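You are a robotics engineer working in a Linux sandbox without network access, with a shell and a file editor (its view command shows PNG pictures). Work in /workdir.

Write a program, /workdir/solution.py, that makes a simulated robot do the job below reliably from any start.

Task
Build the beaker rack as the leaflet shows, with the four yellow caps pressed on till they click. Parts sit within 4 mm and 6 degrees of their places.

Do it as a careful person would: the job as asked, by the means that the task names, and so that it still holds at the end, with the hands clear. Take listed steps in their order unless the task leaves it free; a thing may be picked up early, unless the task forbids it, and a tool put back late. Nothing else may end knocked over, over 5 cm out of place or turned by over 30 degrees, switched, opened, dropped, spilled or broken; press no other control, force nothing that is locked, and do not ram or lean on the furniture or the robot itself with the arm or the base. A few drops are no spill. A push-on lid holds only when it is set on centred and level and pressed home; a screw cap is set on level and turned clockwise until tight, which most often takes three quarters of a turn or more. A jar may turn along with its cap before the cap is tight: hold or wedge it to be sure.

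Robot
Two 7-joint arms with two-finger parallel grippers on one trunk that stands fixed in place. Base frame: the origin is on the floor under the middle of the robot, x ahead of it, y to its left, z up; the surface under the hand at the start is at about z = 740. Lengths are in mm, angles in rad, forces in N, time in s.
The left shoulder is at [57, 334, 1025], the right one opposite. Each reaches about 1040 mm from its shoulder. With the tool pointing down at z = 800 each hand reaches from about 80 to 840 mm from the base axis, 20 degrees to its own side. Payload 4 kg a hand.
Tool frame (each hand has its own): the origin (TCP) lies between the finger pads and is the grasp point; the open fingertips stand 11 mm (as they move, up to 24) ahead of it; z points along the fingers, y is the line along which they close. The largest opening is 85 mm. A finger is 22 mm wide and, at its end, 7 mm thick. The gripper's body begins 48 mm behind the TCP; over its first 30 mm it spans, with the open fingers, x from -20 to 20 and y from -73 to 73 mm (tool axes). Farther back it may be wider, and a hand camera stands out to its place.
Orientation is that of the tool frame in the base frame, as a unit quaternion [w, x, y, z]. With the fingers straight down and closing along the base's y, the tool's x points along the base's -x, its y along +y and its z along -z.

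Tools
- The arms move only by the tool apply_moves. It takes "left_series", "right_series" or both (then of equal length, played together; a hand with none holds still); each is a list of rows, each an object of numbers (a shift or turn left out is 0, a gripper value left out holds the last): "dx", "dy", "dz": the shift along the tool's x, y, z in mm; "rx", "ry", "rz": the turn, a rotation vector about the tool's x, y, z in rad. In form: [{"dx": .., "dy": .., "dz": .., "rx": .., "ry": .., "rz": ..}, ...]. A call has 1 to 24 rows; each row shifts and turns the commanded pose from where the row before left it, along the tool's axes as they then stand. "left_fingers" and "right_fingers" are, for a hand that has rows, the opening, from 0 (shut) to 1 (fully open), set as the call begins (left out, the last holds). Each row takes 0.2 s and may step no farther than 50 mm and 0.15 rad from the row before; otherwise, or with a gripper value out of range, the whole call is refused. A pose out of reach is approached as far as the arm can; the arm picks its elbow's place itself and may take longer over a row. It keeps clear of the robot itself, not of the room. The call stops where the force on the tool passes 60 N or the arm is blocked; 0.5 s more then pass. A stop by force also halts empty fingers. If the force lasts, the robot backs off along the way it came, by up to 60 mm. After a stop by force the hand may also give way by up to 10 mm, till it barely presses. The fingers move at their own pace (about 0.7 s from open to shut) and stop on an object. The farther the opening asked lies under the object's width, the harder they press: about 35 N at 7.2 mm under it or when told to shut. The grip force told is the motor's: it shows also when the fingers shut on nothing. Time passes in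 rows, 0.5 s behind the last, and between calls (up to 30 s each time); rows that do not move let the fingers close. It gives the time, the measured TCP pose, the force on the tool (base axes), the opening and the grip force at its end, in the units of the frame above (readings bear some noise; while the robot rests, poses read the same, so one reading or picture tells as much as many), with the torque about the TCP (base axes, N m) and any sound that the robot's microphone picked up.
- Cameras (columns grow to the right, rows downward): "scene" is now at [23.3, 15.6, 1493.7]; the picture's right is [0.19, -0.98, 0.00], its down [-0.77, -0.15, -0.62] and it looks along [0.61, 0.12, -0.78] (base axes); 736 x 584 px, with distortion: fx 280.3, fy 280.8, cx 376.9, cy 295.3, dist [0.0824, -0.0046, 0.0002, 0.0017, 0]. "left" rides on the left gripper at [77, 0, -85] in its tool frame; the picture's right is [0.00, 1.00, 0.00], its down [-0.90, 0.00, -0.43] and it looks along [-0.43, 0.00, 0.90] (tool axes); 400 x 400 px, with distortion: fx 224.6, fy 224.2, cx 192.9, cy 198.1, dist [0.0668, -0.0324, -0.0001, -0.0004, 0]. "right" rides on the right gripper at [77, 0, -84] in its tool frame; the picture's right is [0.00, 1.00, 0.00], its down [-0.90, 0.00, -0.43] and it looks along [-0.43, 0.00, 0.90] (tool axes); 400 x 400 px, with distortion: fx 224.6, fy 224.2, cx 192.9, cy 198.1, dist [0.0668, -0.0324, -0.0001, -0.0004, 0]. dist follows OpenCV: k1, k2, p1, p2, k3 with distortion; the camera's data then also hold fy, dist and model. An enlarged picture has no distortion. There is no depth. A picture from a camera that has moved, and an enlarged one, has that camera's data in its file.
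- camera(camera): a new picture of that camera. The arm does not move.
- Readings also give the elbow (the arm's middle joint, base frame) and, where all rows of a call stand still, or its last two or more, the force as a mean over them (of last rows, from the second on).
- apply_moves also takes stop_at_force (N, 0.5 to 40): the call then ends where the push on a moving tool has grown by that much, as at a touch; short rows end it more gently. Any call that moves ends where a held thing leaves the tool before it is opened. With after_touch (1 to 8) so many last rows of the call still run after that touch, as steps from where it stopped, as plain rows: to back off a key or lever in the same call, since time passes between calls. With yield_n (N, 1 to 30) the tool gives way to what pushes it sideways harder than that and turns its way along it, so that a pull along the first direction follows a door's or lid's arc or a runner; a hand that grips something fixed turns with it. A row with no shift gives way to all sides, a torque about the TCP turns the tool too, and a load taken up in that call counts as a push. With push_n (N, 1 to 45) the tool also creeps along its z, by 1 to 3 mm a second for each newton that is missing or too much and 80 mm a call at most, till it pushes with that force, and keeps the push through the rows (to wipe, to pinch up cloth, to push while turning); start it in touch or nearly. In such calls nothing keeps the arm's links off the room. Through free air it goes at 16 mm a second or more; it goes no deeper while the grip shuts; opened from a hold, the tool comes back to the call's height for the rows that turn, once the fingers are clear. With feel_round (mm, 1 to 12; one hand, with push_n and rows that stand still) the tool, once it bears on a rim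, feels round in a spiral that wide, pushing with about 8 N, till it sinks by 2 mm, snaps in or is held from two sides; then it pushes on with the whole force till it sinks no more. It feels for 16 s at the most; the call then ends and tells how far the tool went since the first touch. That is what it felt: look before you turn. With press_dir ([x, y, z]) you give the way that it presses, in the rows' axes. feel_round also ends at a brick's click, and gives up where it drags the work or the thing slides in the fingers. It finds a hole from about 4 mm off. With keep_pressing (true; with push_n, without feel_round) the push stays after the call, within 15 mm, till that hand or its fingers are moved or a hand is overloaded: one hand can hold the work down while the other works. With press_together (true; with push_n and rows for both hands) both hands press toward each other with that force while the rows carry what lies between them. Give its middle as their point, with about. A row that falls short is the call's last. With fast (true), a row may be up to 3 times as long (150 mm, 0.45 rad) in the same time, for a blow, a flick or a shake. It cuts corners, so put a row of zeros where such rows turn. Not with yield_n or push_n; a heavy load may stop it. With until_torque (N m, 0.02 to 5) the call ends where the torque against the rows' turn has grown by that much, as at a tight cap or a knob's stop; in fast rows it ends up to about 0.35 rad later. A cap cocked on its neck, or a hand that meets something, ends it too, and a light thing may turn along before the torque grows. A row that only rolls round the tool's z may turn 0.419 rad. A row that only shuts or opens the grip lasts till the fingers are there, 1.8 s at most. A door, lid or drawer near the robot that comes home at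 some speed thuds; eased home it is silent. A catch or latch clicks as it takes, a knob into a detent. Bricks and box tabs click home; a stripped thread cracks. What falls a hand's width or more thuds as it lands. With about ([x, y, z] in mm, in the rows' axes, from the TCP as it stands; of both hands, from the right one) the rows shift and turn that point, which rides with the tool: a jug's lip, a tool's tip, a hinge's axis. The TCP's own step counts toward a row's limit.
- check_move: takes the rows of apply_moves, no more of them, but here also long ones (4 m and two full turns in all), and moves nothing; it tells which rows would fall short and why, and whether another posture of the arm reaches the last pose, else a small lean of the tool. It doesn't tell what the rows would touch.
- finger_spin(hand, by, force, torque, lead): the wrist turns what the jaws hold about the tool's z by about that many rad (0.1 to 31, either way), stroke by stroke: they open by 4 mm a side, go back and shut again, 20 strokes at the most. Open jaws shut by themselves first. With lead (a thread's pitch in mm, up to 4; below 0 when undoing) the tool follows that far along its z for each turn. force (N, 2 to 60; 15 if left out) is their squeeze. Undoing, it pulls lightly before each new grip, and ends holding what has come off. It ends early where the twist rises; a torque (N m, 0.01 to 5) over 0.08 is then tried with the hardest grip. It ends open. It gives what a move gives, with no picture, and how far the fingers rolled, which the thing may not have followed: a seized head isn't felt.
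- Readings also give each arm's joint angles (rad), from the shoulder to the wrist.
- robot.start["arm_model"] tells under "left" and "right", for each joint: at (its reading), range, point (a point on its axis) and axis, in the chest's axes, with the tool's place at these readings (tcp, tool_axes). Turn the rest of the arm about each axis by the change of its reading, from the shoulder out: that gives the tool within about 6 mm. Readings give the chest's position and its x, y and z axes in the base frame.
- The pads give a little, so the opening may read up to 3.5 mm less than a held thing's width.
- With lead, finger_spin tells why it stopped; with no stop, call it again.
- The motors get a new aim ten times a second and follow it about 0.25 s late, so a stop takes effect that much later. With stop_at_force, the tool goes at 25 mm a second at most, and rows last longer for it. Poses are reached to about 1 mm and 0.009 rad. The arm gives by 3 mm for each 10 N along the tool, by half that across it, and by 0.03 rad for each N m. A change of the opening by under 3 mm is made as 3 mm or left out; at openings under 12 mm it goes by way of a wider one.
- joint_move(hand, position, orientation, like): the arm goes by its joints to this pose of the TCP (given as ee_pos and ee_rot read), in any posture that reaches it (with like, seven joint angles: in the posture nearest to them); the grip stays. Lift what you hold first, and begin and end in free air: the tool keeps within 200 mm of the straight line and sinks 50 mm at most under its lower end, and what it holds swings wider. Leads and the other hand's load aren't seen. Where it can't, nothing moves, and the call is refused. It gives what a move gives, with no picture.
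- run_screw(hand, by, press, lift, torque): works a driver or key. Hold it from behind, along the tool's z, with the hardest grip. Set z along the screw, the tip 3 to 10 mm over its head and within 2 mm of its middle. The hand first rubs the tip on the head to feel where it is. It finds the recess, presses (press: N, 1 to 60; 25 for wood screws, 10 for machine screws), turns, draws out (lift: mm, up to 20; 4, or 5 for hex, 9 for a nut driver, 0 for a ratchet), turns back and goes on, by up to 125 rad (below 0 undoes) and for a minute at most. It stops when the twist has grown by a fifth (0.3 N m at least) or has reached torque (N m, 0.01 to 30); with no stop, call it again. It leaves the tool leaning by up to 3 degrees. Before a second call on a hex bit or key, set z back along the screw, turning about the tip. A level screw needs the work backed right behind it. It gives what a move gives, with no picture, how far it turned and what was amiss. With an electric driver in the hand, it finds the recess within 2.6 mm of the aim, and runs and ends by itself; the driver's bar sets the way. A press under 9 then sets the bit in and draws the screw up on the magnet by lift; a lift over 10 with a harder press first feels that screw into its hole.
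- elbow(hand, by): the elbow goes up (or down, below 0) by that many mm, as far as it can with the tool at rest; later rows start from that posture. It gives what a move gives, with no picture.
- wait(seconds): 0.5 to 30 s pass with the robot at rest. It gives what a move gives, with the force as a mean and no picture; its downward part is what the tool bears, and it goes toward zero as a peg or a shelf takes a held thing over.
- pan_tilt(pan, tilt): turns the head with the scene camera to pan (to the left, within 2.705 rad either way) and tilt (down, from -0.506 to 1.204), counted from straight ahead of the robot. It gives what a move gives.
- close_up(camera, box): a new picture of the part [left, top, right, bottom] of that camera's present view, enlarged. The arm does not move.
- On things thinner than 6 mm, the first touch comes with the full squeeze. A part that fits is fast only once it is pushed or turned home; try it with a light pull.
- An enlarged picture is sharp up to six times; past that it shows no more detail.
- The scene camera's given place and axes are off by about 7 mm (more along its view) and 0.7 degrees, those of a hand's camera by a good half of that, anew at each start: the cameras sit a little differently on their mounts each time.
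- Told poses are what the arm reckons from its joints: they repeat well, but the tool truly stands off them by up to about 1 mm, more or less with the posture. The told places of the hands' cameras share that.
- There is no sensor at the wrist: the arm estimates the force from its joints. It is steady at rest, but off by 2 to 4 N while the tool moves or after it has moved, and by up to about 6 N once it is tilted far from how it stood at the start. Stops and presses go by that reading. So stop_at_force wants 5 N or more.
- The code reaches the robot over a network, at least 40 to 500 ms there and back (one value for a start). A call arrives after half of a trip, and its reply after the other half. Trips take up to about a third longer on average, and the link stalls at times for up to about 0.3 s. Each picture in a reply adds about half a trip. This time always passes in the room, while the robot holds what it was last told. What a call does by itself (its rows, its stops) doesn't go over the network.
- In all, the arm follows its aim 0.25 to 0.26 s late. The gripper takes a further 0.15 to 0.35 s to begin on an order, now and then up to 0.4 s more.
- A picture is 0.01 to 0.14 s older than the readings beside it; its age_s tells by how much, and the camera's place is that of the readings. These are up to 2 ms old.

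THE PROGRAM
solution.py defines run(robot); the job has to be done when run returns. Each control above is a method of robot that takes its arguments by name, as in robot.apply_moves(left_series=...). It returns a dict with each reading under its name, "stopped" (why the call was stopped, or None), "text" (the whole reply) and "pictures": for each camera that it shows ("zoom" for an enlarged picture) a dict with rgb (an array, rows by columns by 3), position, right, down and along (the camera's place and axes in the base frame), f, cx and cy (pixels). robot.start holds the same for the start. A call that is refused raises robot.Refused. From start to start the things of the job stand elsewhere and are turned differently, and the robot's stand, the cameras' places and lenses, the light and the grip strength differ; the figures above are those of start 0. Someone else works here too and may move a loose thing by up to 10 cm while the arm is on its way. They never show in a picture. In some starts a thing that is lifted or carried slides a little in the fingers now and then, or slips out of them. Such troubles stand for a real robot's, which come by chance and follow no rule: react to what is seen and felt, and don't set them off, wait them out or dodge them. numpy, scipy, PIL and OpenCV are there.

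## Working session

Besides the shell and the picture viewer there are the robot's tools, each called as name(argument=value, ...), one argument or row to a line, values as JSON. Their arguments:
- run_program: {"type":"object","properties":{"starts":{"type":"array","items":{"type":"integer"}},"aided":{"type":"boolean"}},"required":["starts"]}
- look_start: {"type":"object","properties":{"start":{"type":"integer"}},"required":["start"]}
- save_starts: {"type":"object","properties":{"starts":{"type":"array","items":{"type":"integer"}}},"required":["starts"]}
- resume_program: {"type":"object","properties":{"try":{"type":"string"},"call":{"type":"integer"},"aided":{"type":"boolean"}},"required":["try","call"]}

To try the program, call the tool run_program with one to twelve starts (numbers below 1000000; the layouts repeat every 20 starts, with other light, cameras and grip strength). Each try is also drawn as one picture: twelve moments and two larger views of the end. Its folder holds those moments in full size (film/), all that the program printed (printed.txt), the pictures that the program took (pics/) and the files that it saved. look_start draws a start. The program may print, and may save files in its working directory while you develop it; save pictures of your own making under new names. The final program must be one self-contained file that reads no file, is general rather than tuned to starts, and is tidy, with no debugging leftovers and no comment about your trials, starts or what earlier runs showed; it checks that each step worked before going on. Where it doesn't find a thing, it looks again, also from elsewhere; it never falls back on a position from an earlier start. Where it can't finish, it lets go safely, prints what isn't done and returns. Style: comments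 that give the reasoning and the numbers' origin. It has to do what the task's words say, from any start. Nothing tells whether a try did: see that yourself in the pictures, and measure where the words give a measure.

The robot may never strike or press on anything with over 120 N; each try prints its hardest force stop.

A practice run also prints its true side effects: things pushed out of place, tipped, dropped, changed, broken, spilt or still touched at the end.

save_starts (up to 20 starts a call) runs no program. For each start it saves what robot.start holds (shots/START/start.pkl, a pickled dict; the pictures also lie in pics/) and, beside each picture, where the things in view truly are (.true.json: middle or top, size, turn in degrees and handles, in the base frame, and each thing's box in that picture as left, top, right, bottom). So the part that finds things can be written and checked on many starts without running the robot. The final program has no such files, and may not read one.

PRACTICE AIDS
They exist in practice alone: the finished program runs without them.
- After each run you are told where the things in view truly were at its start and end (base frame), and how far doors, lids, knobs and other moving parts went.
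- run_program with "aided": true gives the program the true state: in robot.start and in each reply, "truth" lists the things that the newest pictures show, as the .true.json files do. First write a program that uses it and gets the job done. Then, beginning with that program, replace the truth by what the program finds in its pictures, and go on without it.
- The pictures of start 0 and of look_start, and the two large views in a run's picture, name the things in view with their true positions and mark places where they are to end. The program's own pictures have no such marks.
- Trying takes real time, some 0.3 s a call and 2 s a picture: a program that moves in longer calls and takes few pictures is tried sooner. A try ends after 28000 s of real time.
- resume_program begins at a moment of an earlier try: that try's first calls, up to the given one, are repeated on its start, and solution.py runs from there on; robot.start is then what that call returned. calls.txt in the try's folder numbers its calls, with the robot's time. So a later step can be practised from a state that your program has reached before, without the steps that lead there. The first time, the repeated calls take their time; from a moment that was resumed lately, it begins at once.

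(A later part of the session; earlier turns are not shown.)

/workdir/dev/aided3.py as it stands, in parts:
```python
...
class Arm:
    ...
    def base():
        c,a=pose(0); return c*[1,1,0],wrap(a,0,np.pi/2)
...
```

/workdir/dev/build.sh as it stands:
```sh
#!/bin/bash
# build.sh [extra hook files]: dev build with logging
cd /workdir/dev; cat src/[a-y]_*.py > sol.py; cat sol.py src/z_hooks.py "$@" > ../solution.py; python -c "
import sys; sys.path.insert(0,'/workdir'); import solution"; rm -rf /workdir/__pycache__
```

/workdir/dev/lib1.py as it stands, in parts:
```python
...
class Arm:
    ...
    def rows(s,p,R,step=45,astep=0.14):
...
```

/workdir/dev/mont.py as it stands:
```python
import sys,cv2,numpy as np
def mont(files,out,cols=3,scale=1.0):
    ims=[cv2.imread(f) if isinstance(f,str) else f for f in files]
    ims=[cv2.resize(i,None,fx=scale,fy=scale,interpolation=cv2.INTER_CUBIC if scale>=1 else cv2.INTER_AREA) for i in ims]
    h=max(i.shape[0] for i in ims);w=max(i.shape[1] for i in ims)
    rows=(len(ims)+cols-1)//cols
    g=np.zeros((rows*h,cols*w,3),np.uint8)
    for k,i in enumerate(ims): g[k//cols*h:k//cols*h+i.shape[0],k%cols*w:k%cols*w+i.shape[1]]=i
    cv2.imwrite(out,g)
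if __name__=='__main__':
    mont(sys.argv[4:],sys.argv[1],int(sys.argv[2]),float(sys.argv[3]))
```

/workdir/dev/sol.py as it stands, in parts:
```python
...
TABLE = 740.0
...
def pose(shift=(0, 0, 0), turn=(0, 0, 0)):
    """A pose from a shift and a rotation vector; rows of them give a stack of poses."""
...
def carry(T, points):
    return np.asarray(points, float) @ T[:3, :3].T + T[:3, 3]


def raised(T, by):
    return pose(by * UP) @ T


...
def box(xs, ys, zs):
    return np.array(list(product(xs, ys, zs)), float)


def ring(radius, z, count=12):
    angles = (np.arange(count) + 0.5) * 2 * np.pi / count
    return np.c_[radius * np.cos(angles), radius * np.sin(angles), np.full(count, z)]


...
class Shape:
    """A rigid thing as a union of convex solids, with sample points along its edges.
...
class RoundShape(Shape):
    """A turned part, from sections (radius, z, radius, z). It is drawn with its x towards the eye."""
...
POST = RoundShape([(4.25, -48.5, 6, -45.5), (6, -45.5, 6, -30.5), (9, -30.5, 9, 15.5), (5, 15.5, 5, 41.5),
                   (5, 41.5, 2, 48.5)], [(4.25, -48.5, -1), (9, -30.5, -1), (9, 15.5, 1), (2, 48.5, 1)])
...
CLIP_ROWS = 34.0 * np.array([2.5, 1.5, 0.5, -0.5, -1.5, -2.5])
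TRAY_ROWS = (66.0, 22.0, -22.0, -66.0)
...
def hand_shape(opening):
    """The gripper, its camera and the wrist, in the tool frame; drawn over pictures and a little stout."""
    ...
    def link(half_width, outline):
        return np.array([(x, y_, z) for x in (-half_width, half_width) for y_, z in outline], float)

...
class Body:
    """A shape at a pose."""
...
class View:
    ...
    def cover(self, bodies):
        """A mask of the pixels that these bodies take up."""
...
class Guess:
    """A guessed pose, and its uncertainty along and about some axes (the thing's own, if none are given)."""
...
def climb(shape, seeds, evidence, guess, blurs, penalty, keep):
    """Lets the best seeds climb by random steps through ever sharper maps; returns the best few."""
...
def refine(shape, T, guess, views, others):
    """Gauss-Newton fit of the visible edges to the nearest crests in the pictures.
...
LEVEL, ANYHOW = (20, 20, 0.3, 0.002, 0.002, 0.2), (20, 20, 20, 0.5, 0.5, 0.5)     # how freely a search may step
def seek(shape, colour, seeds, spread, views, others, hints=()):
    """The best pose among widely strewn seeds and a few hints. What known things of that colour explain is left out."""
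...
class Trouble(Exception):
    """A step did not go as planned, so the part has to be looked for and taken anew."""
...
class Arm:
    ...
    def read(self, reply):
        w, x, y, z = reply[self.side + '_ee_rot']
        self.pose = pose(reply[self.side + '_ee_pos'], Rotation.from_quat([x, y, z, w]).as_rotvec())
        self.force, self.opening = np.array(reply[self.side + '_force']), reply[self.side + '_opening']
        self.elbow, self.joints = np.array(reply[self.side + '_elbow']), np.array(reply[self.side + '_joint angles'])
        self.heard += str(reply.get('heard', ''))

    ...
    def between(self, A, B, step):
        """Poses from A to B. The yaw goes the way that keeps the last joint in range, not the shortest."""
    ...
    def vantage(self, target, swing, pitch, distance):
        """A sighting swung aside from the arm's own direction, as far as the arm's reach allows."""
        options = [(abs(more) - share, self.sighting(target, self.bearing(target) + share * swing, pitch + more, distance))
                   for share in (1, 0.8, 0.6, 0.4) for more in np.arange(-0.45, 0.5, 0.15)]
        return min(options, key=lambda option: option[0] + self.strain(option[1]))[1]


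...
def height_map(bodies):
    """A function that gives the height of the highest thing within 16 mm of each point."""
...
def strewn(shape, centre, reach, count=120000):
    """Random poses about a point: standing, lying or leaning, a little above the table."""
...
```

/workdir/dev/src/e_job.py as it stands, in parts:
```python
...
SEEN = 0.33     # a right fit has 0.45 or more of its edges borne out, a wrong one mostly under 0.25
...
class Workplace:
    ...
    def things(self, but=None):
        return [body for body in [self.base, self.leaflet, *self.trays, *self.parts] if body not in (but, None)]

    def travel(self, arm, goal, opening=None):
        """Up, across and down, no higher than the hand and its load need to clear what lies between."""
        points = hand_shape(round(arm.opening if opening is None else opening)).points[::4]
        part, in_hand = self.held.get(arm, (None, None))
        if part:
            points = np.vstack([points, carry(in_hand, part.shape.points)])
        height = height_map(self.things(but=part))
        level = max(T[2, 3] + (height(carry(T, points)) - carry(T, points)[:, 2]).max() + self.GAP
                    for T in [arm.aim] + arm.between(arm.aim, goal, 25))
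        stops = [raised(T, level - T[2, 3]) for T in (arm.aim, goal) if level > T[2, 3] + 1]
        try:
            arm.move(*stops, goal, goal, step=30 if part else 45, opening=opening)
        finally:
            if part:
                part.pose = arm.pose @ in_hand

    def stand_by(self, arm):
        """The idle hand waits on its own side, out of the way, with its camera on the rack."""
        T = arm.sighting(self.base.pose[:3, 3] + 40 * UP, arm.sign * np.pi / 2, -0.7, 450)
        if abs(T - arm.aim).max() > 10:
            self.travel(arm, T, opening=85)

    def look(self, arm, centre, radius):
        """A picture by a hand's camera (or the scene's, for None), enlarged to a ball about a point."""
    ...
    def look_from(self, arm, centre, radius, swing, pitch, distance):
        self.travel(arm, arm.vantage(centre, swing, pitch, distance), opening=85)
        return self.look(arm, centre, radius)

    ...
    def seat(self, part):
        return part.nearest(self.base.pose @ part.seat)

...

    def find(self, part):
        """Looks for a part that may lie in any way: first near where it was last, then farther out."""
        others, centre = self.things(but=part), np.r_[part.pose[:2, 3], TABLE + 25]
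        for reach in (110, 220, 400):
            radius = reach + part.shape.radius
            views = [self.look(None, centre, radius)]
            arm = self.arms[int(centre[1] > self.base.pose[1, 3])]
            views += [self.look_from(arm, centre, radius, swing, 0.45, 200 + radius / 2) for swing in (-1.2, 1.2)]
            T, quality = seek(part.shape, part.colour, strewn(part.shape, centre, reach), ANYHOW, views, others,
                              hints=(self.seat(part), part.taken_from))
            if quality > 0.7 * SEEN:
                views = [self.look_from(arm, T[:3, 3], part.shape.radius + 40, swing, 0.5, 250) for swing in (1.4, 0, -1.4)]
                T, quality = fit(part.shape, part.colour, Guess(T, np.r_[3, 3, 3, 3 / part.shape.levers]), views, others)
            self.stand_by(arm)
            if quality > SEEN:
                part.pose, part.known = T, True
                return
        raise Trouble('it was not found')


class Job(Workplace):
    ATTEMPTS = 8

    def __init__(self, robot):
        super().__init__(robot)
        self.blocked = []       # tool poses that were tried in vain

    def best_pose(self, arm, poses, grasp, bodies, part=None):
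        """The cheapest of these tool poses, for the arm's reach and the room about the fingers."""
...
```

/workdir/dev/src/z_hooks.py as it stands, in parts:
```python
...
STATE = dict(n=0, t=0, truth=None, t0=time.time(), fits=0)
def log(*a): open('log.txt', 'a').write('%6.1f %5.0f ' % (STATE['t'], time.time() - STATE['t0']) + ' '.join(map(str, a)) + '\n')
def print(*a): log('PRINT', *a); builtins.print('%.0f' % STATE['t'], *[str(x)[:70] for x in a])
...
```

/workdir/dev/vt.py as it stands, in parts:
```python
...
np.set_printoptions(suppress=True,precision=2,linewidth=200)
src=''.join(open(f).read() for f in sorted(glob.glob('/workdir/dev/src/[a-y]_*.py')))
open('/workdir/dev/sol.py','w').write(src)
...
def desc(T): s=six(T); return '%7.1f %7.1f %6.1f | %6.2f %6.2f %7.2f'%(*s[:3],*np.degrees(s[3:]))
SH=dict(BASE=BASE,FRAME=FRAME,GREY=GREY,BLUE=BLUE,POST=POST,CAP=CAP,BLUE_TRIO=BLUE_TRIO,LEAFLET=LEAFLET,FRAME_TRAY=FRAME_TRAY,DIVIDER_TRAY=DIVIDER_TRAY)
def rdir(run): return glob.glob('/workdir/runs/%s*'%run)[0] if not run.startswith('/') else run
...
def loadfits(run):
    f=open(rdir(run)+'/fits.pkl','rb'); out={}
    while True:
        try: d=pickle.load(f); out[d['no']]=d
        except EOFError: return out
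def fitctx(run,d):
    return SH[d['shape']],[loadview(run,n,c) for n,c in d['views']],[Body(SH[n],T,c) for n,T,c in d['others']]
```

View /tmp/a.png

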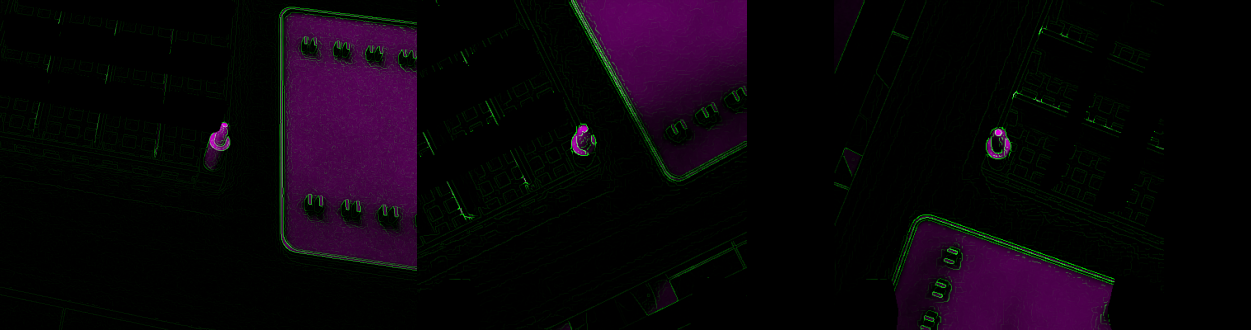

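```bash
cd /workdir/dev && cat > ed.py <<'EOF'
def sub(f,a,b):
    f='/workdir/dev/src/'+{'a':'a_geom','b':'b_vision','c':'c_arm','d':'d_parts','e':'e_job','z':'z_hooks'}[f]+'.py'
    s=open(f).read(); assert s.count(a)==1,(f,a,s.count(a)); open(f,'w').write(s.replace(a,b))
EOF
python - <<'EOF'
from ed import sub
sub('b','''def climb(shape, seeds, evidence, guess, blurs, penalty, keep):
    """Lets the best seeds climb by random steps through ever sharper maps; returns the best few."""''','''def climb(shape, seeds, evidence, guess, blurs, penalty, keep, cell):
    """Lets the best seeds climb by random steps through ever sharper maps; returns the best few.

    Only one seed is kept in each cube of `cell` times the blur, so that one decoy can't take all places.
    """''')
sub('b','''        best = np.argsort(-scores)[:keep]
''','''        order = np.argsort(-scores)
        best = order[np.sort(np.unique((poses[order, :3, 3] / (cell * blur)).round(), axis=0, return_index=True)[1])[:keep]]
''')
sub('b',"penalty, 16)","penalty, 16, 0.3)")
sub('b',"sunk, 160)","sunk, 240, 2)")
sub('a','''DIVIDER_TRAY = Shape([box((-135, 135), (-117, 117), (0, 4))]
                     + [box((x - 6, x + 6), (y - 6, y + 6), (4, 20)) for x in (-87, 87) for y in CLIP_ROWS])
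FRAME_TRAY = Shape([box((-142, 142), (-142, 142), (0, 4))]
                   + [np.vstack([ring(10, 4), ring(10, 16)]) + [35, y, 0] for y in TRAY_ROWS])
''','''

def tray_shapes(x, y, fittings):
    """A tray's floor, and apart from it its rim and fittings, whose edges a search has to ignore."""
    rim = [box((s * (x - 5), s * (x + 2)), (-y, y), (0, 4)) for s in (-1, 1)]
    rim += [box((-x, x), (s * (y - 5), s * (y + 2)), (0, 4)) for s in (-1, 1)]
    return Shape([box((-x, x), (-y, y), (0, 4))]), Shape(rim + fittings)


DIVIDER_TRAY, CLIPS = tray_shapes(135, 117, [box((x - 6, x + 6), (y - 6, y + 6), (4, 20)) for x in (-87, 87) for y in CLIP_ROWS])
FRAME_TRAY, COLLARS = tray_shapes(142, 142, [np.vstack([ring(10, 4), ring(10, 16)]) + [35, y, 0] for y in TRAY_ROWS])
''')
sub('e','''        self.trays = [Body(FRAME_TRAY, raised(frame, -14)), Body(DIVIDER_TRAY, raised(rows, -32))]
''','''        self.trays = [Body(FRAME_TRAY, raised(frame, -14)), Body(DIVIDER_TRAY, raised(rows, -32))]
        self.fittings = [Body(shape, tray.pose, 'grey') for shape, tray in zip((COLLARS, CLIPS), self.trays)]
''')
sub('e',"self.base, self.parts, self.trays, self.leaflet = None, [], [], None","self.base, self.leaflet, self.trays, self.fittings, self.parts = None, None, [], [], []")
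sub('e',"*self.trays, *self.parts]","*self.trays, *self.fittings, *self.parts]")
sub('z',"id(DIVIDER_TRAY): 'DIVIDER_TRAY'}","id(DIVIDER_TRAY): 'DIVIDER_TRAY', id(CLIPS): 'CLIPS', id(COLLARS): 'COLLARS'}")
EOF
sed -i 's/DIVIDER_TRAY=DIVIDER_TRAY)/DIVIDER_TRAY=DIVIDER_TRAY,CLIPS=CLIPS,COLLARS=COLLARS)/' vt.py
cat > t15.py <<'EOF'
from vt import *
F=loadfits('014'); ims=[]
for k in (91,93,95):
    d=F[k]; sh,vs,ot=fitctx('014',d); t=time.time()
    ot+=[Body(COLLARS if b.shape is FRAME_TRAY else CLIPS,b.pose,'grey') for b in ot if b.shape in (FRAME_TRAY,DIVIDER_TRAY)]
    T,q=seek(POST,'grey',strewn(POST,d['args'][1],{91:110,93:220,95:400}[k]),ANYHOW,vs,ot); print(desc(T),q,time.time()-t)
    v=vs[0]; im=v.raw[:,:,::-1].copy(); m=v.cover([b for b in ot if b.colour=='grey']+v.robot_bodies); im[m]=im[m]*0.6+[0,0,90]; ims.append(im)
mont(ims[1:],'/tmp/a.png',2,0.8)
EOF
python t15.py; ./build.sh
```

```text
  349.2   -55.7  830.6 |   0.67  -4.73   13.95 0.22908610351480393 2.3380141258239746
  352.8   -57.6  838.5 | 161.44  59.82   14.87 0.32841621303924845 2.413877487182617
   -6.0     9.2  769.7 |  62.66  21.40   50.80 0.43898667037466443 2.388920545578003
```

View /tmp/a.png

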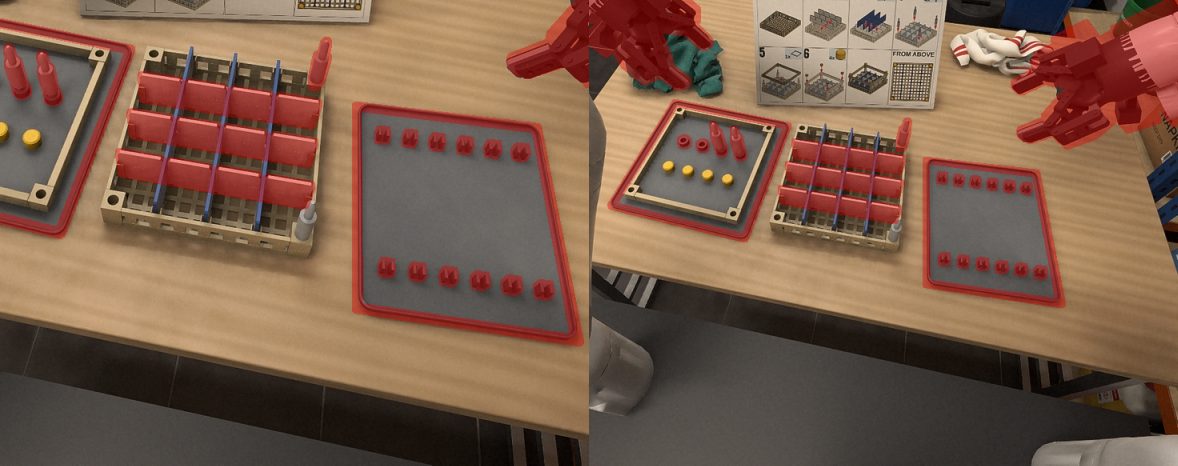

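```bash
cd /workdir/dev && python - <<'EOF'
from ed import sub
s=open('src/e_job.py').read()
i=s.index("    def find(self, part):"); j=s.index("class Job(")
s=s[:i]+'''    def find(self, part):
        """Looks for a part that may lie in any way: first near where it was last, then farther out."""
        others, last = self.things(but=part), part.pose[:3, 3]

        def search(point, reach, distance, sides, hints):
            centre, radius = np.r_[point[:2], TABLE + 30], reach + part.shape.radius
            arm = self.arms[int(centre[1] > self.base.pose[1, 3])]
            views = [self.look(None, centre, radius)]
            views += [self.look_from(arm, centre, radius, swing, pitch, distance) for swing, pitch in sides]
            self.stand_by(arm)
            seeds = strewn(part.shape, centre, reach)
            seeds = seeds[abs(seeds[:, 0, 3] - self.base.pose[0, 3]) < 270]     # from the table's edge to the leaflet
            return seek(part.shape, part.colour, seeds, ANYHOW, views, others, (self.seat(part), part.taken_from, *hints))

        for reach in (110, 220, 400):
            T, quality = search(last, reach, 260 + reach / 2, ((-1.3, 0.25), (1.3, 0.25)), ())
            if quality > 0.6 * SEEN:
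                T, quality = search(T[:3, 3], 40, 200 + part.shape.radius / 2, ((1.5, 0), (0, 0.6), (-1.5, 0)), (T,))
            if quality > SEEN:
                part.pose, part.known = T, True
                return
        raise Trouble('it was not found')


'''+s[j:]
i=s.index("    def travel(self"); j=s.index("        stops = [raised(T, level")
s=s[:i]+'''    def safe_level(self, arm, poses, opening):
        """The least height of the TCP at which the hand and its load clear everything at all of these poses."""
        points = hand_shape(round(opening)).points[::4]
        part, in_hand = self.held.get(arm, (None, None))
        if part:
            points = np.vstack([points, carry(in_hand, part.shape.points)])
        height = height_map(self.things(but=part))
        return max(T[2, 3] + (height(carry(T, points)) - carry(T, points)[:, 2]).max() + self.GAP for T in poses)

    def travel(self, arm, goal, opening=None):
        """Up, across and down, no higher than is needed."""
        part, in_hand = self.held.get(arm, (None, None))
        level = self.safe_level(arm, [arm.aim] + arm.between(arm.aim, goal, 25), arm.opening if opening is None else opening)
'''+s[j:]
open('src/e_job.py','w').write(s)
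sub('e','''        self.travel(arm, arm.vantage(centre, swing, pitch, distance), opening=85)
''','''        T = arm.vantage(centre, swing, pitch, distance)
        self.travel(arm, raised(T, max(0, self.safe_level(arm, [T], 85) + 20 - T[2, 3])), opening=85)
''')
EOF
./build.sh
cat > rs.py <<'EOF'
"""rs.py run : summary of a batch"""
import sys,glob,re,numpy as np
for d in sorted(sum([glob.glob('/workdir/runs/%s_start*'%r) for r in sys.argv[1:]],[])):
    L=open(d+'/log.txt').read().split('\n'); q={}
    for l in L:
        m=re.search(r'#\d+ fit (\w+) \[([\d, ]+)\] q ([\d.]+)',l)
        if m: q.setdefault(m[1][:2]+str(m[2].count(',')+1),[]).append(float(m[3]))
    j=np.array([[float(x) for x in l.split()[2:9]] for l in open(d+'/joints.txt')])
    print(d[14:],[l[:7]+l[17:] for l in L if ' END ' in l],' '.join('%s %.2f'%(k,min(v)) for k,v in sorted(q.items())),'J',abs(j).max(0)[[0,2,4,6]].round(1))
    for l in L:
        if 'PRINT' in l or 'Error' in l: print('     ',l[:150])
EOF
```

```text
(no output)
```

run_program(
  starts=[0,3,6,9],
  aided=true,
)

```text
start 0: the program ran to its end; ended at 16 s after 3 calls; force stops 0; side effects: none; picture: runs/015_start0/film.png
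truly, at the start (base frame, mm): rack base middle [463.0, 50.0, 760.0], turned -89.0 degrees; lower divider middle [433.0, -153.0, 772.0], turned 3.0 degrees; upper divider middle [438.0, -255.0, 772.0], turned 3.0 degrees; lower divider middle [435.0, -187.0, 772.0], turned 3.0 degrees; upper divider middle [440.0, -289.0, 772.0], turned 3.0 degrees; lower divider middle [437.0, -221.0, 772.0], turned 3.0 degrees; upper divider middle [441.0, -323.0, 772.0], turned 3.0 degrees; top frame middle [465.0, 348.0, 754.0], turned -93.0 degrees; corner post middle [503.0, 413.0, 792.0], turned -93.0 degrees; corner post middle [501.0, 369.0, 792.0], turned -93.0 degrees; corner post middle [499.0, 325.0, 792.0], turned -93.0 degrees; corner post middle [497.0, 281.0, 792.0], turned -93.0 degrees; post cap middle [433.0, 416.0, 752.0], turned 87.0 degrees; post cap middle [431.0, 372.0, 752.0], turned 87.0 degrees; post cap middle [429.0, 328.0, 752.0], turned 87.0 degrees; post cap middle [427.0, 284.0, 752.0], turned 87.0 degrees
truly, at the end (base frame, mm): rack base middle [463.0, 50.0, 760.0], turned -89.0 degrees; lower divider middle [433.0, -153.0, 772.0], turned 3.0 degrees; upper divider middle [438.0, -255.0, 772.0], turned 3.0 degrees; lower divider middle [435.0, -187.0, 772.0], turned 3.0 degrees; upper divider middle [440.0, -289.0, 772.0], turned 3.0 degrees; lower divider middle [437.0, -221.0, 772.0], turned 3.0 degrees; upper divider middle [441.0, -323.0, 772.0], turned 3.0 degrees; top frame middle [465.0, 348.0, 754.0], turned -93.0 degrees; corner post middle [503.0, 413.0, 792.0], turned -93.0 degrees; corner post middle [501.0, 369.0, 792.0], turned -93.0 degrees; corner post middle [499.0, 325.0, 792.0], turned -93.0 degrees; corner post middle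 [497.0, 281.0, 792.0], turned -93.0 degrees; post cap middle [433.0, 416.0, 752.0], turned 87.0 degrees; post cap middle [431.0, 372.0, 752.0], turned 87.0 degrees; post cap middle [429.0, 328.0, 752.0], turned 87.0 degrees; post cap middle [427.0, 284.0, 752.0], turned 87.0 degrees
ew = self.look_from(arm, centre, 420, 0, 0.7, 480) if arm else self.look(None, centre, 420)
                                                                     ~~~~~~~~~^^^^^^^^^^^^^^^^^^^
  File "solution.py", line 879, in look
    reply = self.robot.close_up(camera=name, box=[int(round(v)) for v in (*(middle - half), *(middle + half))])
  File "solution.py", line 1287, in call
    j = np.array(o[side + '_joint angles'])
                 ~^^^^^^^^^^^^^^^^^^^^^^^^
KeyError: 'left_joint angles'

start 3: the program ran to its end; ended at 15 s after 3 calls; force stops 0; side effects: none; picture: runs/015_start3/film.png
truly, at the start (base frame, mm): rack base middle [574.0, 1.0, 760.0], turned -91.0 degrees; lower divider middle [575.0, -188.0, 772.0], turned -10.0 degrees; upper divider middle [558.0, -289.0, 772.0], turned -10.0 degrees; lower divider middle [569.0, -222.0, 772.0], turned -10.0 degrees; upper divider middle [552.0, -322.0, 772.0], turned -10.0 degrees; lower divider middle [564.0, -255.0, 772.0], turned -10.0 degrees; upper divider middle [546.0, -356.0, 772.0], turned -10.0 degrees; top frame middle [565.0, 294.0, 754.0], turned -94.0 degrees; corner post middle [605.0, 357.0, 792.0], turned -94.0 degrees; corner post middle [602.0, 314.0, 792.0], turned -94.0 degrees; corner post middle [599.0, 270.0, 792.0], turned -94.0 degrees; corner post middle [595.0, 226.0, 792.0], turned -94.0 degrees; post cap middle [535.0, 363.0, 752.0], turned 86.0 degrees; post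 cap middle [532.0, 319.0, 752.0], turned 86.0 degrees; post cap middle [529.0, 275.0, 752.0], turned 86.0 degrees; post cap middle [526.0, 231.0, 752.0], turned 86.0 degrees
truly, at the end (base frame, mm): rack base middle [574.0, 1.0, 760.0], turned -91.0 degrees; lower divider middle [575.0, -188.0, 772.0], turned -10.0 degrees; upper divider middle [558.0, -289.0, 772.0], turned -10.0 degrees; lower divider middle [569.0, -222.0, 772.0], turned -10.0 degrees; upper divider middle [552.0, -322.0, 772.0], turned -10.0 degrees; lower divider middle [564.0, -255.0, 772.0], turned -10.0 degrees; upper divider middle [546.0, -356.0, 772.0], turned -10.0 degrees; top frame middle [565.0, 294.0, 754.0], turned -94.0 degrees; corner post middle [605.0, 357.0, 792.0], turned -94.0 degrees; corner post middle [602.0, 314.0, 792.0], turned -94.0 degrees; corner post middle [599.0, 270.0, 792.0], turned -94.0 degrees; corner post middle [595.0, 226.0, 792.0], turned -94.0 degrees; post cap middle [535.0, 363.0, 752.0], turned 86.0 degrees; post cap middle [532.0, 319.0, 752.0], turned 86.0 degrees; post cap middle [529.0, 275.0, 752.0], turned 86.0 degrees; post cap middle [526.0, 231.0, 752.0], turned 86.0 degrees
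ew = self.look_from(arm, centre, 420, 0, 0.7, 480) if arm else self.look(None, centre, 420)
                                                                     ~~~~~~~~~^^^^^^^^^^^^^^^^^^^
  File "solution.py", line 879, in look
    reply = self.robot.close_up(camera=name, box=[int(round(v)) for v in (*(middle - half), *(middle + half))])
  File "solution.py", line 1287, in call
    j = np.array(o[side + '_joint angles'])
                 ~^^^^^^^^^^^^^^^^^^^^^^^^
KeyError: 'left_joint angles'

start 6: the program ran to its end; ended at 15 s after 3 calls; force stops 0; side effects: none; picture: runs/015_start6/film.png
truly, at the start (base frame, mm): rack base middle [482.0, 43.0, 760.0], turned 91.0 degrees; lower divider middle [441.0, -161.0, 772.0], turned 8.0 degrees; upper divider middle [456.0, -262.0, 772.0], turned 8.0 degrees; lower divider middle [446.0, -195.0, 772.0], turned 8.0 degrees; upper divider middle [460.0, -296.0, 772.0], turned 8.0 degrees; lower divider middle [451.0, -228.0, 772.0], turned 8.0 degrees; upper divider middle [465.0, -329.0, 772.0], turned 8.0 degrees; top frame middle [467.0, 359.0, 754.0], turned -88.0 degrees; corner post middle [500.0, 426.0, 792.0], turned -88.0 degrees; corner post middle [502.0, 382.0, 792.0], turned -88.0 degrees; corner post middle [503.0, 338.0, 792.0], turned -88.0 degrees; corner post middle [504.0, 294.0, 792.0], turned -88.0 degrees; post cap middle [430.0, 424.0, 752.0], turned 92.0 degrees; post cap middle [432.0, 380.0, 752.0], turned 92.0 degrees; post cap middle [433.0, 336.0, 752.0], turned 92.0 degrees; post cap middle [435.0, 292.0, 752.0], turned 92.0 degrees
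truly, at the end (base frame, mm): rack base middle [482.0, 43.0, 760.0], turned 91.0 degrees; lower divider middle [441.0, -161.0, 772.0], turned 8.0 degrees; upper divider middle [456.0, -262.0, 772.0], turned 8.0 degrees; lower divider middle [446.0, -195.0, 772.0], turned 8.0 degrees; upper divider middle [460.0, -296.0, 772.0], turned 8.0 degrees; lower divider middle [451.0, -228.0, 772.0], turned 8.0 degrees; upper divider middle [465.0, -329.0, 772.0], turned 8.0 degrees; top frame middle [467.0, 359.0, 754.0], turned -88.0 degrees; corner post middle [500.0, 426.0, 792.0], turned -88.0 degrees; corner post middle [502.0, 382.0, 792.0], turned -88.0 degrees; corner post middle [503.0, 338.0, 792.0], turned -88.0 degrees; corner post middle [504.0, 294.0, 792.0], turned -88.0 degrees; post cap middle [430.0, 424.0, 752.0], turned 92.0 degrees; post cap middle [432.0, 380.0, 752.0], turned 92.0 degrees; post cap middle [433.0, 336.0, 752.0], turned 92.0 degrees; post cap middle [435.0, 292.0, 752.0], turned 92.0 degrees
ew = self.look_from(arm, centre, 420, 0, 0.7, 480) if arm else self.look(None, centre, 420)
                                                                     ~~~~~~~~~^^^^^^^^^^^^^^^^^^^
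  File "solution.py", line 879, in look
    reply = self.robot.close_up(camera=name, box=[int(round(v)) for v in (*(middle - half), *(middle + half))])
  File "solution.py", line 1287, in call
    j = np.array(o[side + '_joint angles'])
                 ~^^^^^^^^^^^^^^^^^^^^^^^^
KeyError: 'left_joint angles'

start 9: the program ran to its end; ended at 16 s after 3 calls; force stops 0; side effects: none; picture: runs/015_start9/film.png
truly, at the start (base frame, mm): rack base middle [532.0, -113.0, 760.0], turned -86.0 degrees; lower divider middle [544.0, -306.0, 772.0], turned 1.0 degrees; upper divider middle [546.0, -408.0, 772.0], turned 1.0 degrees; lower divider middle [545.0, -340.0, 772.0], turned 1.0 degrees; upper divider middle [546.0, -442.0, 772.0], turned 1.0 degrees; lower divider middle [545.0, -374.0, 772.0], turned 1.0 degrees; upper divider middle [546.0, -476.0, 772.0], turned 1.0 degrees; top frame middle [509.0, 199.0, 754.0], turned -86.0 degrees; corner post middle [540.0, 267.0, 792.0], turned -86.0 degrees; corner post middle [543.0, 223.0, 792.0], turned -86.0 degrees; corner post middle [546.0, 179.0, 792.0], turned -86.0 degrees; corner post middle [548.0, 135.0, 792.0], turned -86.0 degrees; post cap middle [470.0, 263.0, 752.0], turned 94.0 degrees; post cap middle [473.0, 219.0, 752.0], turned 94.0 degrees; post cap middle [476.0, 175.0, 752.0], turned 94.0 degrees; post cap middle [479.0, 131.0, 752.0], turned 94.0 degrees
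truly, at the end (base frame, mm): rack base middle [532.0, -113.0, 760.0], turned -86.0 degrees; lower divider middle [544.0, -306.0, 772.0], turned 1.0 degrees; upper divider middle [546.0, -408.0, 772.0], turned 1.0 degrees; lower divider middle [545.0, -340.0, 772.0], turned 1.0 degrees; upper divider middle [546.0, -442.0, 772.0], turned 1.0 degrees; lower divider middle [545.0, -374.0, 772.0], turned 1.0 degrees; upper divider middle [546.0, -476.0, 772.0], turned 1.0 degrees; top frame middle [509.0, 199.0, 754.0], turned -86.0 degrees; corner post middle [540.0, 267.0, 792.0], turned -86.0 degrees; corner post middle [543.0, 223.0, 792.0], turned -86.0 degrees; corner post middle [546.0, 179.0, 792.0], turned -86.0 degrees; corner post middle [548.0, 135.0, 792.0], turned -86.0 degrees; post cap middle [470.0, 263.0, 752.0], turned 94.0 degrees; post cap middle [473.0, 219.0, 752.0], turned 94.0 degrees; post cap middle [476.0, 175.0, 752.0], turned 94.0 degrees; post cap middle [479.0, 131.0, 752.0], turned 94.0 degrees
ew = self.look_from(arm, centre, 420, 0, 0.7, 480) if arm else self.look(None, centre, 420)
                                                                     ~~~~~~~~~^^^^^^^^^^^^^^^^^^^
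  File "solution.py", line 879, in look
    reply = self.robot.close_up(camera=name, box=[int(round(v)) for v in (*(middle - half), *(middle + half))])
  File "solution.py", line 1287, in call
    j = np.array(o[side + '_joint angles'])
                 ~^^^^^^^^^^^^^^^^^^^^^^^^
KeyError: 'left_joint angles'
```

```bash
cd /workdir/dev && python - <<'EOF'
from ed import sub
sub('c','''def tool(position''','''class Link:
    """The robot's controls. A refusal is a trouble like any other; sounds are kept, since one may come a call late."""

    def __init__(self, robot):
        self.robot, self.start, self.heard = robot, robot.start, ''

    def call(self, control, **arguments):
        try:
            reply = getattr(self.robot, control)(**arguments)
        except self.robot.Refused as refusal:
            raise Trouble(f'refused: {refusal}') from refusal
        self.heard += str(reply.get('heard', ''))
        return reply


def tool(position''')
sub('c','''    def __init__(self, robot, side):
        self.robot, self.side, self.sign = robot, side, 1 if side == 'left' else -1
        start = robot.start
''','''    def __init__(self, link, side):
        self.link, self.side, self.sign = link, side, 1 if side == 'left' else -1
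        start = link.start
''')
sub('c',"        self.heard = ''\n        self.read(start)","        self.read(start)")
sub('c','''        self.heard += str(reply.get('heard', ''))

    def call(self, control, **arguments):
        try:
            reply = control(**arguments)
        except self.robot.Refused as refusal:
            raise Trouble(f'refused: {refusal}') from refusal
        self.read(reply)
        return reply
''','''        return reply
''')
sub('c',"self.call(self.robot.apply_moves, **{self.side + '_series': rows[first:first + 24]}, **options)","self.read(self.link.call('apply_moves', **{self.side + '_series': rows[first:first + 24]}, **options))")
sub('c',"self.call(self.robot.apply_moves, **{self.side + '_series': [{'dx': 0.0}], self.side + '_fingers': opening / 85})","self.read(self.link.call('apply_moves', **{self.side + '_series': [{'dx': 0.0}], self.side + '_fingers': opening / 85}))")
sub('c','''self.call(self.robot.joint_move, hand=self.side, position=home[:3, 3].tolist(), orientation=[w, x, y, z],
                  like=[0, 0.2, 0, 1.8, 0, 1.1, 0])''','''self.read(self.link.call('joint_move', hand=self.side, position=home[:3, 3].tolist(), orientation=[w, x, y, z],
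                                 like=[0, 0.2, 0, 1.8, 0, 1.1, 0]))''')
sub('e','''        self.robot = robot
        self.arms = [Arm(robot, 'right'), Arm(robot, 'left')]''','''        self.link = Link(robot)
        self.arms = [Arm(self.link, 'right'), Arm(self.link, 'left')]''')
sub('e',"self.robot.start['pictures']","self.link.start['pictures']")
sub('e','''self.robot.close_up(camera=name, box=[int(round(v)) for v in (*(middle - half), *(middle + half))])
        for each in self.arms:
            each.read(reply)
''','''self.link.call('close_up', camera=name, box=[int(round(v)) for v in (*(middle - half), *(middle + half))])
''')
sub('e',"            if 'snap' in ''.join(each.heard for each in self.arms):","            if 'snap' in self.link.heard:")
sub('e',"return 'snap' in ''.join(each.heard for each in self.arms)","return 'snap' in self.link.heard")
sub('e','''            for each in self.arms:
                each.heard = ''
''','''            self.link.heard = ''
''')
sub('z','''                j = np.array(o[side + '_joint angles'])
                if side + '_series' in kw: open('joints.txt', 'a').write('%d %s %s %s\\n' % (STATE['n'], side, ' '.join('%.2f' % x for x in j), o''','''                if side + '_series' in kw: open('joints.txt', 'a').write('%d %s %s %s\\n' % (STATE['n'], side, ' '.join('%.2f' % x for x in o[side + '_joint angles']), o''')
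sub('z',"builtins.print(traceback.format_exc()[-500:])","builtins.print(traceback.format_exc()[-120:])")
EOF
./build.sh; python -m pyflakes sol.py 2>&1 | head
```

```text
python3.13: No module named pyflakes
```

run_program(
  starts=[0],
  aided=true,
)

```text
start 0: the program ran to its end; ended at 551 s after 298 calls; force stops 0; side effects: none; picture: runs/016_start0/film.png
truly, at the start (base frame, mm): rack base middle [463.0, 50.0, 760.0], turned -89.0 degrees; lower divider middle [433.0, -153.0, 772.0], turned 3.0 degrees; upper divider middle [438.0, -255.0, 772.0], turned 3.0 degrees; lower divider middle [435.0, -187.0, 772.0], turned 3.0 degrees; upper divider middle [440.0, -289.0, 772.0], turned 3.0 degrees; lower divider middle [437.0, -221.0, 772.0], turned 3.0 degrees; upper divider middle [441.0, -323.0, 772.0], turned 3.0 degrees; top frame middle [465.0, 348.0, 754.0], turned -93.0 degrees; corner post middle [503.0, 413.0, 792.0], turned -93.0 degrees; corner post middle [501.0, 369.0, 792.0], turned -93.0 degrees; corner post middle [499.0, 325.0, 792.0], turned -93.0 degrees; corner post middle [497.0, 281.0, 792.0], turned -93.0 degrees; post cap middle [433.0, 416.0, 752.0], turned 87.0 degrees; post cap middle [431.0, 372.0, 752.0], turned 87.0 degrees; post cap middle [429.0, 328.0, 752.0], turned 87.0 degrees; post cap middle [427.0, 284.0, 752.0], turned 87.0 degrees
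truly, at the end (base frame, mm): rack base middle [463.0, 51.0, 760.0], turned -90.0 degrees; lower divider middle [520.0, 51.0, 773.0], turned 90.0 degrees; upper divider middle [463.0, 108.0, 773.0], turned 0.0 degrees; lower divider middle [463.0, 51.0, 773.0], turned 90.0 degrees; upper divider middle [462.0, 51.0, 773.0], turned 1.0 degrees; lower divider middle [406.0, 50.0, 773.0], turned 90.0 degrees; upper divider middle [462.0, -6.0, 773.0], turned 0.0 degrees; top frame middle [464.0, 50.0, 835.0], turned -90.0 degrees; corner post middle [572.0, -57.0, 808.0], turned -108.0 degrees; corner post middle [356.0, -58.0, 808.0], turned -120.0 degrees; corner post middle [570.0, 159.0, 808.0], turned -93.0 degrees; corner post middle [354.0, 158.0, 808.0], turned -154.0 degrees; post cap middle [572.0, -57.0, 854.0], turned 15.0 degrees; post cap middle [356.0, -58.0, 854.0], turned 57.0 degrees; post cap middle [570.0, 159.0, 854.0], turned 72.0 degrees; post cap middle [354.0, 158.0, 854.0], turned 86.0 degrees
```

```bash
cd /workdir && python dev/rs.py 016; grep MOUNTS runs/016_start0/log.txt | cut -c13-; sed -n '/TAKE post 6/,$p' runs/016_start0/log.txt | grep -v "fit BASE\|TAKE\|CHECK\|INSERT\|PLAN" | sed 's/stopped in row/SR/; s/(.* hand): the force.*a //; s/ [0-9.-]* [0-9.-]* [0-9.-]* | [0-9.-]* [0-9.-]* [0-9.-]*//' | cut -c14-140 | head -64
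```

```text
016_start0 [' 551.2 calls 298'] BA1 0.46 BA3 0.56 BL1 0.87 BL3 0.72 CA1 0.80 CA3 0.69 FR1 0.76 FR3 0.68 GR1 0.86 GR3 0.73 PO1 0.64 PO3 0.56 J [1.2 0.7 0.8 1.7]
 MOUNTS {'scene': '3.2 -1.7 -8.1 | -0.4 0.6 -0.0', 'left': '1.9 3.3 -7.4 | 0.3 0.1 -0.1', 'right': '-2.1 -2.0 11.2 | 0.1 0.3 0.3'} [array([103., 107., 109.]), array([106., 108., 111.]), array([111., 118., 125.])] ERR [-1.1  0.7  0. ] yaw -0.8 tilt 0.0/0
 #91 fit POST [126] q 0.65 ERR [-0.9  0.4  0.2] yaw -0.0 tilt 0.2/0 0.1s
  call 128 left [499.0, 415.2, 800.4] F [-0.7, 1.5, -1.4] 35.9  
 #96 fit POST [132, 133, 134] q 0.61 ERR [-0.2 -0.1  1.7] yaw -0.0 tilt 1.0/1 0.2s
  call 136 left [568.5, -53.1, 816.5] F [0.7, 0.3, -0.3] 17.8 SR 11 
 #101 fit POST [139, 140, 141] q 0.76 ERR [-0.6  0.2  1.9] yaw 0.0 tilt 0.2/0 0.2s
 #102 fit POST [143] q 0.64 ERR [-1.   0.7  0.2] yaw -0.0 tilt 0.2/0 0.1s
  call 145 left [498.8, 371.0, 800.5] F [0.6, 1.9, 0.0] 36.3  
 #107 fit POST [149, 150, 151] q 0.58 ERR [-1.   0.8  2.3] yaw -0.0 tilt 1.0/0 0.2s
  call 153 left [353.9, -55.2, 819.0] F [0.5, 1.6, 1.2] 17.8 SR 10 
 #112 fit POST [156, 157, 158] q 0.77 ERR [-1.1  1.1  1.9] yaw 0.0 tilt 0.1/0 0.2s
 #113 fit POST [160] q 0.64 ERR [-1.   0.6  0.2] yaw -0.0 tilt 0.2/0 0.1s
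  call 162 left [494.7, 327.3, 800.0] F [-0.8, 2.7, -1.3] 36.3  
 #118 fit POST [166, 167, 168] q 0.56 ERR [-0.3 -0.8  1.5] yaw -0.0 tilt 0.8/0 0.2s
  call 170 left [565.5, 162.4, 815.9] F [0.8, 1.0, -0.3] 17.8 SR 11 
 #123 fit POST [173, 174, 175] q 0.74 ERR [-0.4 -0.7  1.7] yaw -0.0 tilt 0.1/0 0.2s
 #124 fit POST [177] q 0.66 ERR [-1.1  0.7  0.2] yaw -0.0 tilt 0.2/0 0.1s
  call 179 left [493.0, 282.9, 800.1] F [1.3, 1.0, -1.0] 36.3  
 #129 fit POST [183, 184, 185] q 0.57 ERR [-0.4  0.3  0.8] yaw 0.0 tilt 0.9/1 0.2s
  call 187 left [352.3, 160.8, 816.7] F [0.7, 0.5, 1.4] 17.8 SR 11 
 #134 fit POST [190, 191, 192] q 0.72 ERR [0.4 0.9 1.8] yaw 0.0 tilt 0.2/0 0.2s
 #135 fit FRAME [194] q 0.76 ERR [-0.5  1.2  0.2] yaw -0.1 tilt 0.1/0 0.1s
  call 196 left [472.4, 464.3, 772.2] F [0.3, 0.8, -0.9] 30.3  
 #140 fit FRAME [200, 201, 202] q 0.69 ERR [-0.5  0.1  0.6] yaw -0.1 tilt 0.2/0 0.5s
  call 204 left [463.8, 165.9, 853.2] F [1.0, 0.2, -0.7] 10.0 SR 15 
 #145 fit FRAME [207, 208, 209] q 0.68 ERR [0.3 0.8 0.4] yaw -0.2 tilt 0.1/0 0.3s
 #146 fit CAP [211] q 0.80 ERR [-1.1  0.6 -0.1] yaw -0.0 tilt 0.3/0 0.0s
  call 213 left [427.8, 413.9, 770.8] F [-0.2, 1.0, -0.5] 40.3  
 #151 fit CAP [217, 218, 219] q 0.69 ERR [-0.3 -0.4  0.8] yaw -0.0 tilt 4.9/7 0.1s
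 #156 fit CAP [221, 222, 223] q 0.75 ERR [-0.7  0.4  1.2] yaw -0.0 tilt 0.5/2 0.1s
  call 225 left [570.1, -54.6, 871.6] F [0.4, 1.5, -0.1] 21.5 SR 8 (left hand): the force on the tool changed by as much as was
 #161 fit CAP [228, 229, 230] q 0.77 ERR [-0.7  0.4  1.1] yaw -0.0 tilt 0.3/0 0.1s
CLICK cap 11 call 230
  call 233 left [572.5, -57.5, 886.0] F [-0.2, 3.9, 18.3] 0.0  {'heard': 'snap'}
 #162 fit CAP [236] q 0.84 ERR [-0.9  0.9 -0.1] yaw -0.0 tilt 0.3/0 0.0s
  call 238 left [426.6, 375.1, 771.2] F [0.7, 1.0, -0.1] 40.0  
 #167 fit CAP [242, 243, 244] q 0.77 ERR [-0.5  0.6  0.5] yaw 0.0 tilt 1.2/1 0.1s
  call 246 left [353.1, -53.6, 873.3] F [0.3, 0.6, 0.7] 21.5 SR 8 (left hand): the force on the tool changed by as much as was 
 #172 fit CAP [249, 250, 251] q 0.77 ERR [-1.1  1.   1.1] yaw 0.0 tilt 0.4/0 0.1s
CLICK cap 12 call 251
  call 254 left [355.5, -59.1, 885.8] F [0.3, 4.7, 25.0] 0.0  {'heard': 'snap'}
 #173 fit CAP [257] q 0.83 ERR [-0.9  0.8 -0.1] yaw -0.0 tilt 0.3/0 0.0s
  call 259 left [424.5, 331.0, 770.7] F [0.5, 2.0, -0.2] 40.0  
 #178 fit CAP [263, 264, 265] q 0.82 ERR [ 0.6 -0.8  0.7] yaw -0.0 tilt 0.8/0 0.1s
  call 267 left [567.0, 163.5, 873.2] F [1.2, 1.8, 0.6] 21.5 SR 8 (left hand): the force on the tool changed by as much as was 
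 #183 fit CAP [270, 271, 272] q 0.70 ERR [-0.4 -0.5  0.5] yaw 0.0 tilt 0.4/0 0.1s
CLICK cap 13 call 272
  call 275 left [571.9, 157.7, 886.0] F [-2.0, 2.5, 21.8] 0.0  {'heard': 'snap'}
 #184 fit CAP [278] q 0.83 ERR [-1.2  1.  -0.1] yaw -0.0 tilt 0.3/0 0.0s
  call 280 left [422.3, 287.4, 770.5] F [1.3, 1.1, 0.0] 40.0  
 #189 fit CAP [284, 285, 286] q 0.79 ERR [0.3 1.5 1.3] yaw 0.0 tilt 0.4/0 0.1s
  call 288 left [349.3, 160.7, 872.5] F [1.2, 1.9, 0.8] 21.5 SR 7 (left hand): the force on the tool changed by as much as was 
 #194 fit CAP [291, 292, 293] q 0.79 ERR [0.1 1.1 0.7] yaw 0.0 tilt 0.3/0 0.1s
CLICK cap 14 call 293
  call 296 left [355.0, 157.8, 886.1] F [1.0, 0.0, -0.7] 0.0 SR 16 {'heard': 'snap'}
END calls 298
   rack base [463.0, 51.0, 760.0] -90.0 0
   lower divider [520.0, 51.0, 773.0] 90.0 0
   upper divider [463.0, 108.0, 773.0] 0.0 0
   lower divider [463.0, 51.0, 773.0] 90.0 0
   upper divider [462.0, 51.0, 773.0] 1.0 0
   lower divider [406.0, 50.0, 773.0] 90.0 0
   upper divider [462.0, -6.0, 773.0] 0.0 0
   top frame [464.0, 50.0, 835.0] -90.0 0
   corner post [572.0, -57.0, 808.0] -108.0 0
```

View /workdir/runs/016_start0/film.png

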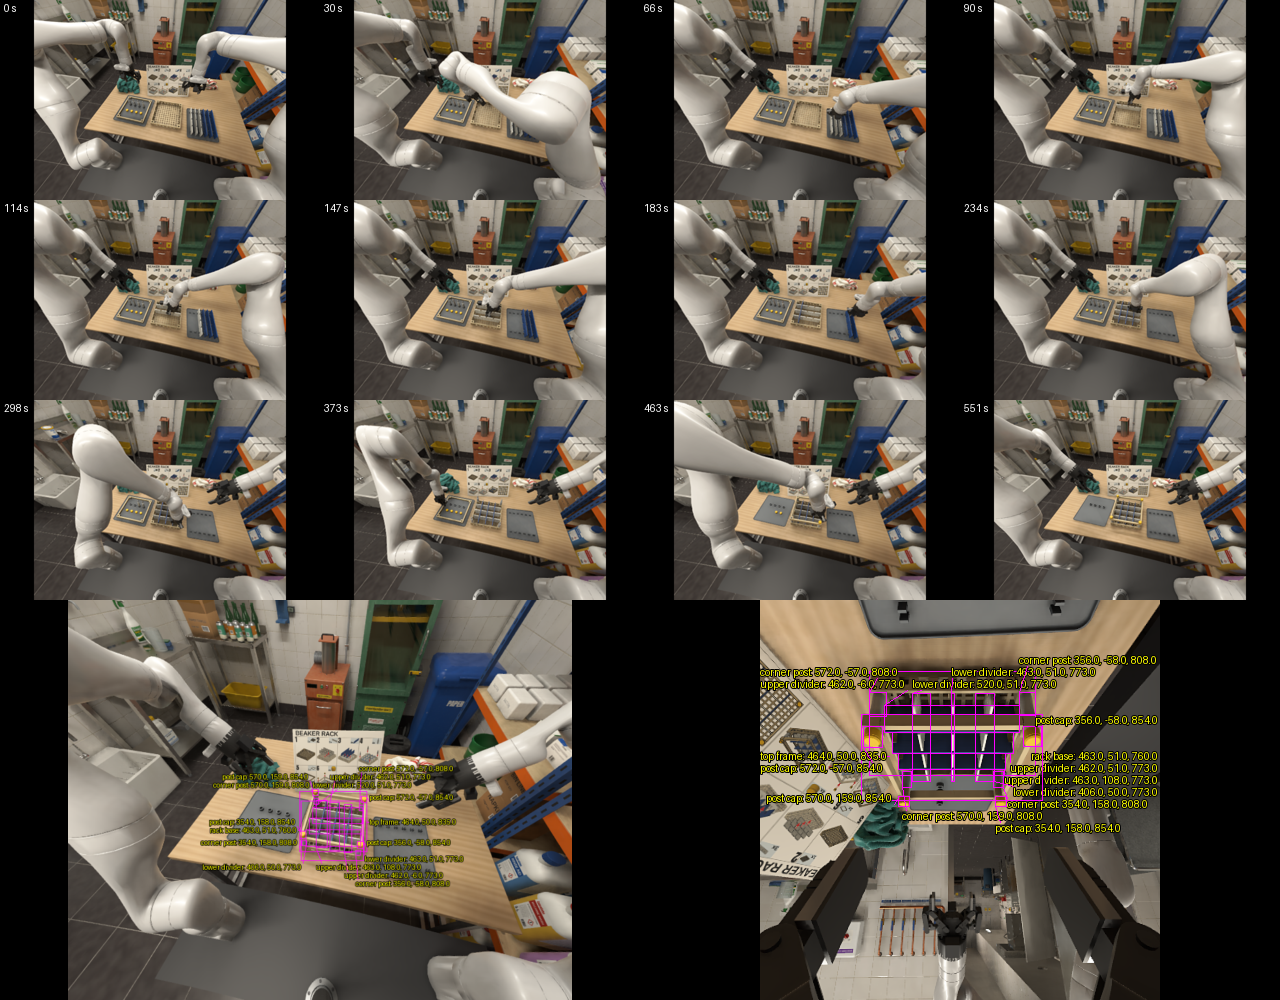

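```bash
cd /workdir/dev && cat > t17.py <<'EOF'
from vt import *
F=loadfits('016')
C=[(F[k],)+fitctx('016',F[k]) for k in (96,107,118,129,101,112,123,134)]
def mk(a,b,c,d,r=2):
    return RoundShape([(4.25,-48.5,6,-45.5),(6,-45.5,6,a),(9,a,9,b),(5,b,5,c),(5,c,r,d)],[(4.25,-48.5,-1),(9,a,-1),(9,b,1),(r,d,1)])
for p in [(-30.5,15.5,41.5,48.5),(-28.5,16.5,41.5,48.5),(-28.5,17.5,41.5,48.5),(-28.5,16.5,43.5,48.5),(-28.5,16.5,42.5,48.5,2.5),(-28.5,16.5,40.5,48.5,2.5),(-28.5,16.5,42.5,49.5),(-29.5,16.5,42.5,49.5)]:
    S=mk(*p); o=[]
    for d,sh,vs,ot in C:
        T=d['res'][0]; T,m,s=refine(S,T,Guess(T,(3,3,3,.05,.05,.05)),vs,ot); o.append((m/s,T[2,3]))
    o=np.array(o); print(p,o[:4,0].mean().round(3),o[4:,0].mean().round(3),o[4:,1],(o[:4,1]-[c[0]['res'][0][2,3] for c in C[:4]]))
EOF
python t17.py
```

```text
(-30.5, 15.5, 41.5, 48.5) 0.612 0.779 [809.98 809.92 809.71 809.85] [-0.14  0.05 -0.01  0.02]
(-28.5, 16.5, 41.5, 48.5) 0.646 0.791 [808.93 808.99 808.76 808.94] [-0.91 -1.05 -0.79 -0.63]
(-28.5, 17.5, 41.5, 48.5) 0.627 0.764 [808.07 808.21 807.84 808.72] [-1.1  -1.3  -0.91  0.04]
(-28.5, 16.5, 43.5, 48.5) 0.666 0.795 [808.87 808.96 808.72 808.9 ] [-0.73 -1.21 -0.85 -0.73]
(-28.5, 16.5, 42.5, 48.5, 2.5) 0.645 0.782 [808.92 808.91 808.7  808.9 ] [-0.84 -1.44 -0.85 -0.79]
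(-28.5, 16.5, 40.5, 48.5, 2.5) 0.632 0.775 [808.94 808.93 808.73 808.94] [-0.87 -1.42 -0.83 -0.72]
(-28.5, 16.5, 42.5, 49.5) 0.655 0.787 [808.89 808.87 808.72 808.92] [-0.85 -1.49 -0.83 -0.78]
(-29.5, 16.5, 42.5, 49.5) 0.641 0.78 [809.01 808.94 808.72 808.89] [-0.72 -0.99 -0.69 -0.68]
```

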